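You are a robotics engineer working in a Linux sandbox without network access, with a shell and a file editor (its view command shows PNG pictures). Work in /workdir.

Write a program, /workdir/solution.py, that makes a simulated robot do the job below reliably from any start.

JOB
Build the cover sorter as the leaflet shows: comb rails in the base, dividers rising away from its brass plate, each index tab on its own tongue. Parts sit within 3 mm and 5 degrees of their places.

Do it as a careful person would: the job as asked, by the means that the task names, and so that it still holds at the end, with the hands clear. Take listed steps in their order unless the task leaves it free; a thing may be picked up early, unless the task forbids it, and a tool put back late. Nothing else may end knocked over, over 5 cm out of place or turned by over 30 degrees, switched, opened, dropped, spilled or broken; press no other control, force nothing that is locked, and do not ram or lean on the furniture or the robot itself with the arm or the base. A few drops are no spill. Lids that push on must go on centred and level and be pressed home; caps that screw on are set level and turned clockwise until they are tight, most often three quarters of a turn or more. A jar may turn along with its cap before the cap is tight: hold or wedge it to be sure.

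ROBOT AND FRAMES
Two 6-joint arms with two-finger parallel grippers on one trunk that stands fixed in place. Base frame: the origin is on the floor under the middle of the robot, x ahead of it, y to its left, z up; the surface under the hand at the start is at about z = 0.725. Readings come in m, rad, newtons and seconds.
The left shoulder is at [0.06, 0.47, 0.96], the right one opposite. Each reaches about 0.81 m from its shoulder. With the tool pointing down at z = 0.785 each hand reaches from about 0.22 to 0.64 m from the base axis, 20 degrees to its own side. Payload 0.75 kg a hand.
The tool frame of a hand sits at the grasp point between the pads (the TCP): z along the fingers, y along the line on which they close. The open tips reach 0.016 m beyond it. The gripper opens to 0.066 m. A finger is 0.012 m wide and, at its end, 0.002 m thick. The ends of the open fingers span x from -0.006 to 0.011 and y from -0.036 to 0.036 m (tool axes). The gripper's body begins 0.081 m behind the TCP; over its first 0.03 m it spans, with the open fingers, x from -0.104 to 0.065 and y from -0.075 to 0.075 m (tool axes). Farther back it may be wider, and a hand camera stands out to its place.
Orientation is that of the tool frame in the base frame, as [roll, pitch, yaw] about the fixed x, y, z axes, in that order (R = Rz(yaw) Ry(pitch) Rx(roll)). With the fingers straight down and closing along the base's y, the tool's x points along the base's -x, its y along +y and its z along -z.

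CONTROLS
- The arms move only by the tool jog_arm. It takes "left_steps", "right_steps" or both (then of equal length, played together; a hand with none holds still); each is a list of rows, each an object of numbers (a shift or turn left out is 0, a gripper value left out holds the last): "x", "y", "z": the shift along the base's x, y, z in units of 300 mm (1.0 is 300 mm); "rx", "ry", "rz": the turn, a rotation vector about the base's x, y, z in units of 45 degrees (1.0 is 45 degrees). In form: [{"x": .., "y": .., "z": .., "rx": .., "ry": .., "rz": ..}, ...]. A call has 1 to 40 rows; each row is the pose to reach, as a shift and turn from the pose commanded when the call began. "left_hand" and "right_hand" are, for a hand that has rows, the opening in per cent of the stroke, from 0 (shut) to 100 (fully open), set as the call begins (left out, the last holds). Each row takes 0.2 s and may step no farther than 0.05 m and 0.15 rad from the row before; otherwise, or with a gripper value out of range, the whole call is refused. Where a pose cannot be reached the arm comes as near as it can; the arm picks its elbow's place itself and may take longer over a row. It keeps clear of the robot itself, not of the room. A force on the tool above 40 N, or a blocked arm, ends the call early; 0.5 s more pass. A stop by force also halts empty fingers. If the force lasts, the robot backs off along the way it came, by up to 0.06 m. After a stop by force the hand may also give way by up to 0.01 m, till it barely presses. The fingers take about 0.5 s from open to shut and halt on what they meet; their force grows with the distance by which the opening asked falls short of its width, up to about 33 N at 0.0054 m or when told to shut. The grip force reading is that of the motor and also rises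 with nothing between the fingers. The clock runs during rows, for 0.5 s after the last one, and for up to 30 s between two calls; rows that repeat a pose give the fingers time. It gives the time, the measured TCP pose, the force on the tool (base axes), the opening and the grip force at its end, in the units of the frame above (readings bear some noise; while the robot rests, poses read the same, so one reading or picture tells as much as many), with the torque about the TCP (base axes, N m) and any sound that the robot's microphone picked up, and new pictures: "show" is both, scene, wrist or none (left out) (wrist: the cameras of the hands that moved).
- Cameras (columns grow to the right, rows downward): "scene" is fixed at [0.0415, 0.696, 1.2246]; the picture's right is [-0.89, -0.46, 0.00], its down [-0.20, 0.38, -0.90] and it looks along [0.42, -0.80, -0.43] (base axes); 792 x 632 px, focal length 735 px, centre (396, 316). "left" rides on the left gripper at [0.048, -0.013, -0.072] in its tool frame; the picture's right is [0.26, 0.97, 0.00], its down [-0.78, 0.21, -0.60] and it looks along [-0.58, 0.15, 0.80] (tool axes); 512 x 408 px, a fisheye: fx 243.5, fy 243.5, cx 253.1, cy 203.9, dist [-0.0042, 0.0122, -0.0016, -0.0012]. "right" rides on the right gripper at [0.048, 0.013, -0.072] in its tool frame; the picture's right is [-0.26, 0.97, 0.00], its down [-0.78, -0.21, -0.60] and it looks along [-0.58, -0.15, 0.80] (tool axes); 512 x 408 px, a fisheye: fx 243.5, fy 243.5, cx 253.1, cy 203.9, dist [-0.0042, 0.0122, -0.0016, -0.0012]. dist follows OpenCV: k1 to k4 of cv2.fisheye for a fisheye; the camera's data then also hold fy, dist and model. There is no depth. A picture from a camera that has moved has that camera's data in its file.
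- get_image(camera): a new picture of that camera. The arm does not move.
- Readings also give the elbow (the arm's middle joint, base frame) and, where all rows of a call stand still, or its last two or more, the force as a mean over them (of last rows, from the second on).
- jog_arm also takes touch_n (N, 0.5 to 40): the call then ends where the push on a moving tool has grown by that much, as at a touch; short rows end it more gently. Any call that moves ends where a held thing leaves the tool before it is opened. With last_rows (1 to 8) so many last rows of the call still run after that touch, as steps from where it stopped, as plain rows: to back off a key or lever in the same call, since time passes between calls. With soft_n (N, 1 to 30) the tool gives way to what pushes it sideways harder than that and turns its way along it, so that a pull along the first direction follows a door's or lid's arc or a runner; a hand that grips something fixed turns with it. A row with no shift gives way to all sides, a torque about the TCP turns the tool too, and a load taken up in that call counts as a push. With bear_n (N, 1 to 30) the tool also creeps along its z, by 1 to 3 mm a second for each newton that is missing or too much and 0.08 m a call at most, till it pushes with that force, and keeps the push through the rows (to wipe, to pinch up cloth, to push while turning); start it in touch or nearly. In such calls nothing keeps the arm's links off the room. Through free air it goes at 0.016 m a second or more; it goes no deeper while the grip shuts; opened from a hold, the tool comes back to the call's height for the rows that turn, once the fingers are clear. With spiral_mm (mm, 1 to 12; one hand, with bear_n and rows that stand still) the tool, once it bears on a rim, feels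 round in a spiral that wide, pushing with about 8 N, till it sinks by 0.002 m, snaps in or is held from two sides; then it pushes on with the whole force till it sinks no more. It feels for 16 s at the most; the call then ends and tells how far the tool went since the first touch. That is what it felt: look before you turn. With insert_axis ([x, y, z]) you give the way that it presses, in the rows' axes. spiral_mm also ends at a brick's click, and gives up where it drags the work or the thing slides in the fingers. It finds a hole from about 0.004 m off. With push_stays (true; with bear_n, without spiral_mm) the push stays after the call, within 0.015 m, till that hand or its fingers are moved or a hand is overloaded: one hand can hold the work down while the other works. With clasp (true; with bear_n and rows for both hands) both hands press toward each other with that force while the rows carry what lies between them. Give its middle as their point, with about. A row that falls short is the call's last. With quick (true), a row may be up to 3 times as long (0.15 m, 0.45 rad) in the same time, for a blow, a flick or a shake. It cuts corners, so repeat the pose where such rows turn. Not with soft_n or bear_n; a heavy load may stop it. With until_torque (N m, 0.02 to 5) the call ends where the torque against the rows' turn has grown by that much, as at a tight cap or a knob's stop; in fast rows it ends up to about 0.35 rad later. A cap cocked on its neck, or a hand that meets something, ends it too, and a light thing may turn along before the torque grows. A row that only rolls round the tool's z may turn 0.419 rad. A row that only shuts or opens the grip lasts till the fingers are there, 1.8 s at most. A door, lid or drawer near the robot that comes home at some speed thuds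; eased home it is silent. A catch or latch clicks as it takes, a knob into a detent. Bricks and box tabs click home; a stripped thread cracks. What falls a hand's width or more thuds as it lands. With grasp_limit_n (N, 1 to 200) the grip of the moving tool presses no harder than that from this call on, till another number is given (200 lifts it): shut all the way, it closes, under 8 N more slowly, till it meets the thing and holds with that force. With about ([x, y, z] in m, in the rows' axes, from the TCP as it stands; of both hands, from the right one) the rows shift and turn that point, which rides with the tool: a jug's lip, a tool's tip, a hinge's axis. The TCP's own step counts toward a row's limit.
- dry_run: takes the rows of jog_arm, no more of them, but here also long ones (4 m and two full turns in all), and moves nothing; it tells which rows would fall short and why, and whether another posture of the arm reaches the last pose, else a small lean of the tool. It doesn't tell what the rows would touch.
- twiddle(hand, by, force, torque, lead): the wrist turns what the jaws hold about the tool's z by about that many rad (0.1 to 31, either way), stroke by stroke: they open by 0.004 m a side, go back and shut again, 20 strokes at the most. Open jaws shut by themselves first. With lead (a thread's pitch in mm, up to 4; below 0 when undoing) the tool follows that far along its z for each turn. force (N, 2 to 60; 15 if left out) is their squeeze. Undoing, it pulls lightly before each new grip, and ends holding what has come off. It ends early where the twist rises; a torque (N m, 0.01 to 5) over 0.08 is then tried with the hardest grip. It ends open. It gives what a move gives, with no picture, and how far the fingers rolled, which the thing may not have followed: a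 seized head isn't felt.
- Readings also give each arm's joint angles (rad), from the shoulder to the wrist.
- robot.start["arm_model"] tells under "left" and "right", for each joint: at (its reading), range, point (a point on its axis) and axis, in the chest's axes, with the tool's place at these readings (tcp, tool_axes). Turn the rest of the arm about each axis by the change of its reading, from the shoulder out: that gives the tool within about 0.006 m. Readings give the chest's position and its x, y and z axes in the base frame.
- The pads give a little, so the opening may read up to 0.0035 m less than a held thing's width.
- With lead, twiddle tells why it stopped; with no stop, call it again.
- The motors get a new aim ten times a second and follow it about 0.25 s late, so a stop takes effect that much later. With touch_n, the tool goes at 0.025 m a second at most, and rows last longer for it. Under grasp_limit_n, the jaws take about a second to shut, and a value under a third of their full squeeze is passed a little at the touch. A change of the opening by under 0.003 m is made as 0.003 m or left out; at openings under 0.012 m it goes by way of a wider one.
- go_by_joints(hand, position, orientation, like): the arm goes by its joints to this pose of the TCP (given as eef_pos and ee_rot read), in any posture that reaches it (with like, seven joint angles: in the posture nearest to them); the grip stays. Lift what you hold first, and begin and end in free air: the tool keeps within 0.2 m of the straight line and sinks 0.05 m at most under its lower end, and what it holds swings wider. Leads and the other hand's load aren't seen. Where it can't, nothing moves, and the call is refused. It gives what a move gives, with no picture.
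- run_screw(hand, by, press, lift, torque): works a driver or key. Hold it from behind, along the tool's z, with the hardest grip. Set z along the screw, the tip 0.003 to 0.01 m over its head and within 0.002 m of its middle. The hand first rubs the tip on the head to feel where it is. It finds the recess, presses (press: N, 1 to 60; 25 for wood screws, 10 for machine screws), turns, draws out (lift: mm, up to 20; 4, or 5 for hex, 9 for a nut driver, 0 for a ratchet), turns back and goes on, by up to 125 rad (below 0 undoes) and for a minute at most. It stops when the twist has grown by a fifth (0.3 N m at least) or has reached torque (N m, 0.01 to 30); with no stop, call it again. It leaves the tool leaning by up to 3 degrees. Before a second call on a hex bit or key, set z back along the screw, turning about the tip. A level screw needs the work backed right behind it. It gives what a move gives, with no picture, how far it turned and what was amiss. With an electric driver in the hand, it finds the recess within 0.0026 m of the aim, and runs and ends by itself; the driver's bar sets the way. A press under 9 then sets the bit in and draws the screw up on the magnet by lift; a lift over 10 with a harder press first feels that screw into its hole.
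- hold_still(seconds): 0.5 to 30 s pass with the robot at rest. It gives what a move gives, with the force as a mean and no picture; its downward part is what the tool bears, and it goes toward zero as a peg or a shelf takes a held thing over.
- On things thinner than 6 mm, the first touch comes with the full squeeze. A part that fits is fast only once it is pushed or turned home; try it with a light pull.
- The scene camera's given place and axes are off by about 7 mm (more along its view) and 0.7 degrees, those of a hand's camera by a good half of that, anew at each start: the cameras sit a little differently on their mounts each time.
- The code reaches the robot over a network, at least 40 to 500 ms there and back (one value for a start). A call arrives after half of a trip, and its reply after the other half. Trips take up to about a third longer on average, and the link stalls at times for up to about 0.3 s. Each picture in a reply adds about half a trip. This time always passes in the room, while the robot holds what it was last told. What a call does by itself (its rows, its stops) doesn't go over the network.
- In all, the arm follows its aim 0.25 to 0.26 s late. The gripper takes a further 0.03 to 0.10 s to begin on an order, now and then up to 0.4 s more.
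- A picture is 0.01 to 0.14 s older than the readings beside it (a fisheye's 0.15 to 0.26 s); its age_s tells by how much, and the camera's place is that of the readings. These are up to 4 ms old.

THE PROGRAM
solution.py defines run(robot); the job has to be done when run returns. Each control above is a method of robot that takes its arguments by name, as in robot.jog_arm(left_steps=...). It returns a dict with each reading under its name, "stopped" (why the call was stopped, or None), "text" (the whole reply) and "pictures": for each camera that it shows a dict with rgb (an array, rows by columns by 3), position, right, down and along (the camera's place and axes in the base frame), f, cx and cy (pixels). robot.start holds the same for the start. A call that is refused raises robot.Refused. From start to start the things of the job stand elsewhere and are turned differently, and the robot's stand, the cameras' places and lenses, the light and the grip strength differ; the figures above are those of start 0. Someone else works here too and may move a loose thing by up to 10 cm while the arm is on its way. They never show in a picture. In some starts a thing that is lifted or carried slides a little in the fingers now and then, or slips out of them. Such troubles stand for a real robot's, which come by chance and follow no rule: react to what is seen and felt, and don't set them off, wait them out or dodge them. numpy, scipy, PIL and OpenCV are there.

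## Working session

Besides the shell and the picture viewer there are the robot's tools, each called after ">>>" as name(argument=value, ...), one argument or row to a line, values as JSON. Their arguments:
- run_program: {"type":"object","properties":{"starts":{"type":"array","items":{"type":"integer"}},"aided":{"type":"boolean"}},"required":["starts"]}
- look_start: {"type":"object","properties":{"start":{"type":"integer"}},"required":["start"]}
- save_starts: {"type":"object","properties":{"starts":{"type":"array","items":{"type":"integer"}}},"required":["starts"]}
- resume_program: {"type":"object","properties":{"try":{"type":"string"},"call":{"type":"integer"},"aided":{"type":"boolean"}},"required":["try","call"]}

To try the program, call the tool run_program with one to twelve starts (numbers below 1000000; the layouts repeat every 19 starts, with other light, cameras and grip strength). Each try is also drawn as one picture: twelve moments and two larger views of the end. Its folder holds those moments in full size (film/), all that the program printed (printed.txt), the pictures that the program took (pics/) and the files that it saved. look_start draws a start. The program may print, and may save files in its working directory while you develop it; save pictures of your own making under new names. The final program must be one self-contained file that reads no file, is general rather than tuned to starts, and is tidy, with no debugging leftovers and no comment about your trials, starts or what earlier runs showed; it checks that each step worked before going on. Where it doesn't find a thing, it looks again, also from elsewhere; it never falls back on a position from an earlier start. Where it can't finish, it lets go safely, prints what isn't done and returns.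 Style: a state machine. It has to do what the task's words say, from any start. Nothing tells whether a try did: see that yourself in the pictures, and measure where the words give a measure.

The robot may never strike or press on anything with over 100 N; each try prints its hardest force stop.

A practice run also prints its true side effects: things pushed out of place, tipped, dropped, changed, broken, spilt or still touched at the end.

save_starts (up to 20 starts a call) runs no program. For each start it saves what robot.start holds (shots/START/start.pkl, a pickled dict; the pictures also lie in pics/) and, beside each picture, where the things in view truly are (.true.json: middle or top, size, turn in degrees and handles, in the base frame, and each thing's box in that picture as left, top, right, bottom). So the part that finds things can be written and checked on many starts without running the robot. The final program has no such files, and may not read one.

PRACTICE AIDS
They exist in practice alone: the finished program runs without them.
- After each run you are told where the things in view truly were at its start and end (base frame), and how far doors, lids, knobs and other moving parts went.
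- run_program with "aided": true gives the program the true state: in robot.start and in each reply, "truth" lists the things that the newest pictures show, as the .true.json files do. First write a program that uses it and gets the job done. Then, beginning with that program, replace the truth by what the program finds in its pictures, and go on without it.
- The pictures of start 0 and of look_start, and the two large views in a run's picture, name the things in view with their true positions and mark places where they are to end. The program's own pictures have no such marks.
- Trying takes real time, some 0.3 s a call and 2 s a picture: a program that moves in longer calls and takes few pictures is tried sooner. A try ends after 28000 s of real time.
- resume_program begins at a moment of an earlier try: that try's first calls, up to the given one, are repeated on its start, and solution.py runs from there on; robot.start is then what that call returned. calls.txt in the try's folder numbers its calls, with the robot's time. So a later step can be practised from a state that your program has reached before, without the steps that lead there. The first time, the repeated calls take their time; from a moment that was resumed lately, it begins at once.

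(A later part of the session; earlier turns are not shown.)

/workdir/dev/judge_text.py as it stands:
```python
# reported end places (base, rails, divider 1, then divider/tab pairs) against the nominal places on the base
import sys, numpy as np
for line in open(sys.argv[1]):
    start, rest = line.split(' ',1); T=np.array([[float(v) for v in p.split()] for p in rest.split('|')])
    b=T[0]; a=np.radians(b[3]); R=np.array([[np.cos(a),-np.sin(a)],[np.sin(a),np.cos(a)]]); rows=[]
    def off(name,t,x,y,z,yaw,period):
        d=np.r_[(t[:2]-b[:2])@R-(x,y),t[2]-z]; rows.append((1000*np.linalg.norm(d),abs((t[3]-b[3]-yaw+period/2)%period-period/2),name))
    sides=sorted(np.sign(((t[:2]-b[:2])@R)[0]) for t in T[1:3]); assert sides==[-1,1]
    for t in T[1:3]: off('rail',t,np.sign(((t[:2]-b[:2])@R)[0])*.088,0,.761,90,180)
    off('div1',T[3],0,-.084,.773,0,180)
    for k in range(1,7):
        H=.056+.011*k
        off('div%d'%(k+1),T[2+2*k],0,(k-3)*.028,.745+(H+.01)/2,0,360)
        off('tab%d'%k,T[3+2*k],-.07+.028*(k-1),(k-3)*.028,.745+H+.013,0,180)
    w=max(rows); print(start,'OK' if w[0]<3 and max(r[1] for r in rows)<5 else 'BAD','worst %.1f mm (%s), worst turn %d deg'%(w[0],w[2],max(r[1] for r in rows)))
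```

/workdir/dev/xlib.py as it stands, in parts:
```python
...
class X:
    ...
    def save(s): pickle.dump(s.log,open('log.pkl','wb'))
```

```bash
cd /workdir; cat > dev/ends/030.txt <<'E'
1012 .412 .027 .735 -85 | .405 .115 .761 -175 | .419 -.06 .761 -175 | .329 .021 .773 -86 | .357 .023 .783 -85 | .351 .093 .825 -86 | .384 .026 .789 -85 | .381 .068 .836 95 | .412 .027 .794 -85 | .412 .041 .847 -85 | .44 .03 .8 -85 | .441 .016 .858 95 | .468 .032 .805 -85 | .472 -.009 .869 -85 | .496 .034 .811 -85 | .501 -.036 .88 94
1013 .404 -.041 .735 -90 | .403 -.129 .761 180 | .404 .047 .761 0 | .32 -.041 .773 -90 | .348 -.041 .783 -91 | .349 .028 .825 -90 | .376 -.041 .789 -90 | .376 .001 .836 -90 | .404 -.041 .794 -90 | .404 -.027 .847 -90 | .432 -.041 .8 -90 | .432 -.055 .858 -90 | .46 -.041 .805 -90 | .46 -.083 .869 -90 | .488 -.041 .811 -90 | .487 -.111 .88 90
1014 .365 .043 .735 -83 | .376 -.044 .761 -173 | .353 .131 .761 7 | .281 .032 .773 -83 | .309 .037 .783 -83 | .299 .106 .825 97 | .337 .039 .789 -83 | .331 .081 .836 97 | .364 .044 .794 -82 | .363 .058 .847 -82 | .392 .047 .8 -83 | .394 .034 .858 -83 | .42 .05 .805 -83 | .426 .009 .869 98 | .448 .054 .811 -83 | .457 -.016 .88 97
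1015 .368 .077 .735 -90 | .369 -.011 .761 -180 | .369 .165 .761 0 | .285 .077 .773 -90 | .313 .077 .783 -90 | .313 .147 .825 -90 | .34 .077 .789 -90 | .341 .119 .836 90 | .368 .077 .794 -90 | .369 .091 .847 -90 | .396 .077 .8 -90 | .397 .064 .858 -90 | .424 .077 .805 -90 | .425 .035 .869 90 | .452 .077 .811 -90 | .452 .007 .88 -90
1016 .382 .08 .735 -96 | .391 .167 .761 174 | .373 -.008 .761 174 | .299 .089 .773 -96 | .326 .086 .783 -96 | .334 .155 .825 83 | .354 .082 .789 -96 | .358 .124 .836 84 | .382 .08 .794 -96 | .383 .094 .847 -96 | .41 .076 .8 -96 | .408 .062 .858 -96 | .438 .074 .805 -96 | .433 .032 .869 -96 | .465 .071 .811 -96 | .458 .001 .88 -96
1017 .396 -.064 .735 7 | .308 -.074 .761 -83 | .483 -.054 .761 -83 | .406 -.147 .773 6 | .402 -.119 .783 7 | .332 -.127 .825 -173 | .399 -.092 .789 6 | .358 -.096 .836 -174 | .395 -.064 .794 6 | .381 -.066 .847 6 | .392 -.036 .8 7 | .406 -.034 .858 -174 | .389 -.008 .805 7 | .431 -.004 .869 -174 | .386 .019 .811 7 | .455 .028 .88 6
1018 .4 -.028 .735 -179 | .312 -.03 .761 91 | .488 -.025 .761 91 | .399 .057 .773 -179 | .399 .029 .783 -179 | .468 .031 .825 -179 | .4 .001 .789 -179 | .442 .001 .836 -179 | .4 -.028 .794 -179 | .413 -.028 .847 -178 | .401 -.056 .8 -179 | .387 -.056 .858 1 | .402 -.083 .805 -179 | .359 -.084 .869 -179 | .403 -.112 .811 -179 | .332 -.113 .88 -179
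E
python dev/judge_text.py dev/ends/030.txt; cat runs/030_*/printed.txt
python - <<'E'
from PIL import Image
import glob
ims=[Image.open(sorted(glob.glob(f'/workdir/runs/030_start{s}/film/11_*.png'))[0]).convert('RGB').crop((80,0,712,632)).resize((470,470)) for s in range(1012,1019)]
W=Image.new('RGB',(470*4,470*2))
for i,im in enumerate(ims): W.paste(im,(470*(i%4),470*(i//4)))
W.save('/tmp/ends_030.png')
E
md5sum solution.py runs/030_start1018/solution.py runs/028_start1000/solution.py; grep -n "#" solution.py | grep -v "^[0-9]*:# ---" | cut -c1-150
```

```text
1012 OK worst 1.7 mm (tab2), worst turn 1 deg
1013 OK worst 1.4 mm (tab1), worst turn 1 deg
1014 OK worst 1.9 mm (tab1), worst turn 1 deg
1015 OK worst 1.4 mm (tab4), worst turn 0 deg
1016 OK worst 1.2 mm (tab4), worst turn 1 deg
1017 OK worst 1.7 mm (tab1), worst turn 1 deg
1018 OK worst 2.1 mm (tab1), worst turn 1 deg
98b03a4e092840bba9aa4a9ca3c66225  solution.py
98b03a4e092840bba9aa4a9ca3c66225  runs/030_start1018/solution.py
98b03a4e092840bba9aa4a9ca3c66225  runs/028_start1000/solution.py
19:# The kit (metres). A part's frame stands at the middle of its foot, x along it, z up.
20:# The base's x points to the right and its y away from the brass plate.
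43:# Poses
116:# Shapes: points on the edges, to match with pictures, and boxes, to know what hides what
256:# Pictures
258:# Each colour runs from a deep to a pale tint: log(red / green) and log(blue / green), less the table's.
259:# Where a picture glares, it runs on through a bleached tint to white.
437:# Arms. Joint vectors are (waist, shoulder, elbow, forearm roll, wrist pitch, wrist roll);
438:# the kinematics take one vector or a whole array of them.
449:# One finger, with y measured outward from its pad: two convex pieces, and its straight edges,
450:# each with the side from which it is seen.
464:# The gripper's bar, its fisheye, the mount opposite, and its motor.
469:# The controller keeps balls round the hand (x, y, z, radius) off a box round the robot's stand (front, side, top).
620:# The world: one Kalman filter over the arms' errors and the poses of all things
1022:# Motion. A joint rests within a band round its aim; the aim is led by that much.
1131:# Finding things: templates are slid and turned over a grid that covers the table
1278:# Finding a part that has fallen: many poses are tried on what the known things leave unexplained
1362:# Planning: grips, places, and ways through free air
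1637:# The kit in the world: its parts, where they are, and where they belong
1641:# How loosely the parts sit: the spreads of their shifts and turns, in their own axes.
1806:# Siting: the base is slid to where the arms reach all its seats
1896:# The robot: its hands move, look, take and let go, and the world keeps up with them
1900:# How a held part may move, in the tool's axes: between two looks, as the jaws shut, and when it slides.
1907:# From this opening on, the camera looks along between the fingers, and they hide nothing of what they hold.
2072:# Scouting: pictures from above, and the kit found in them
2074:# Where each hand looks from: x, y, z, and the heading and lean of the tool in degrees.
2324:# Seating: a held part is lined up by eye, lowered, and lifted and tried again where it catches
2459:# The job, as a state machine
```

View /tmp/ends_030.png

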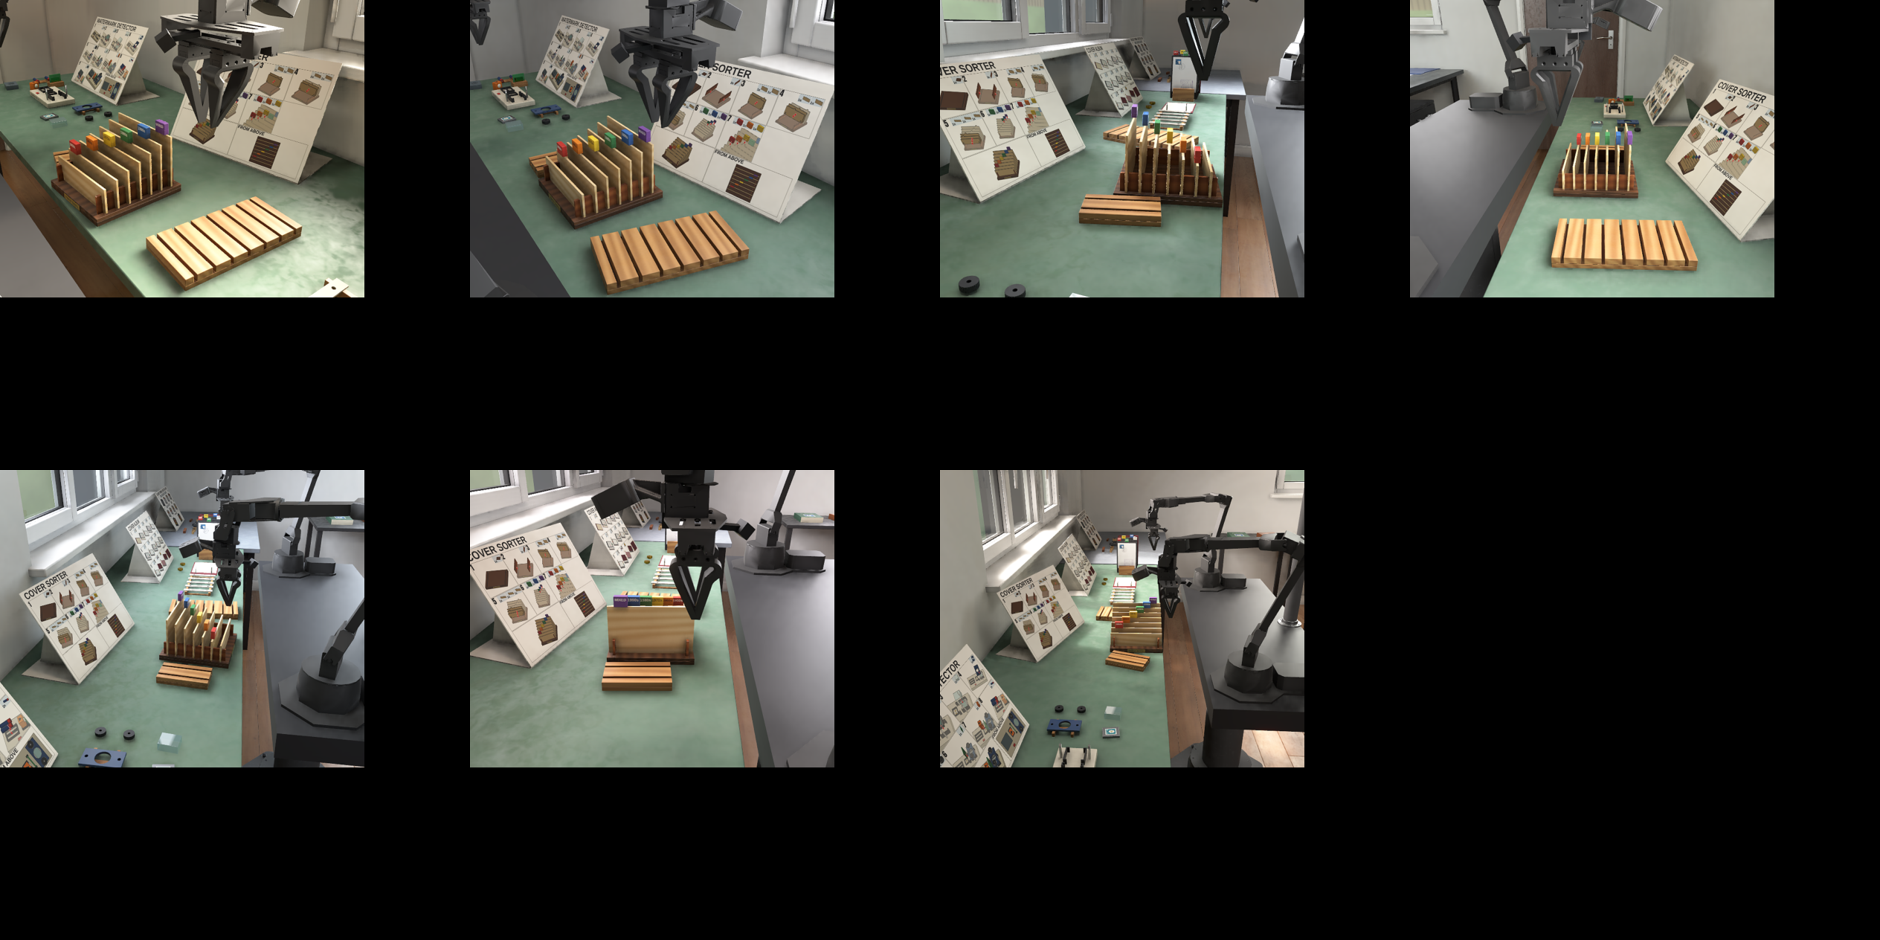

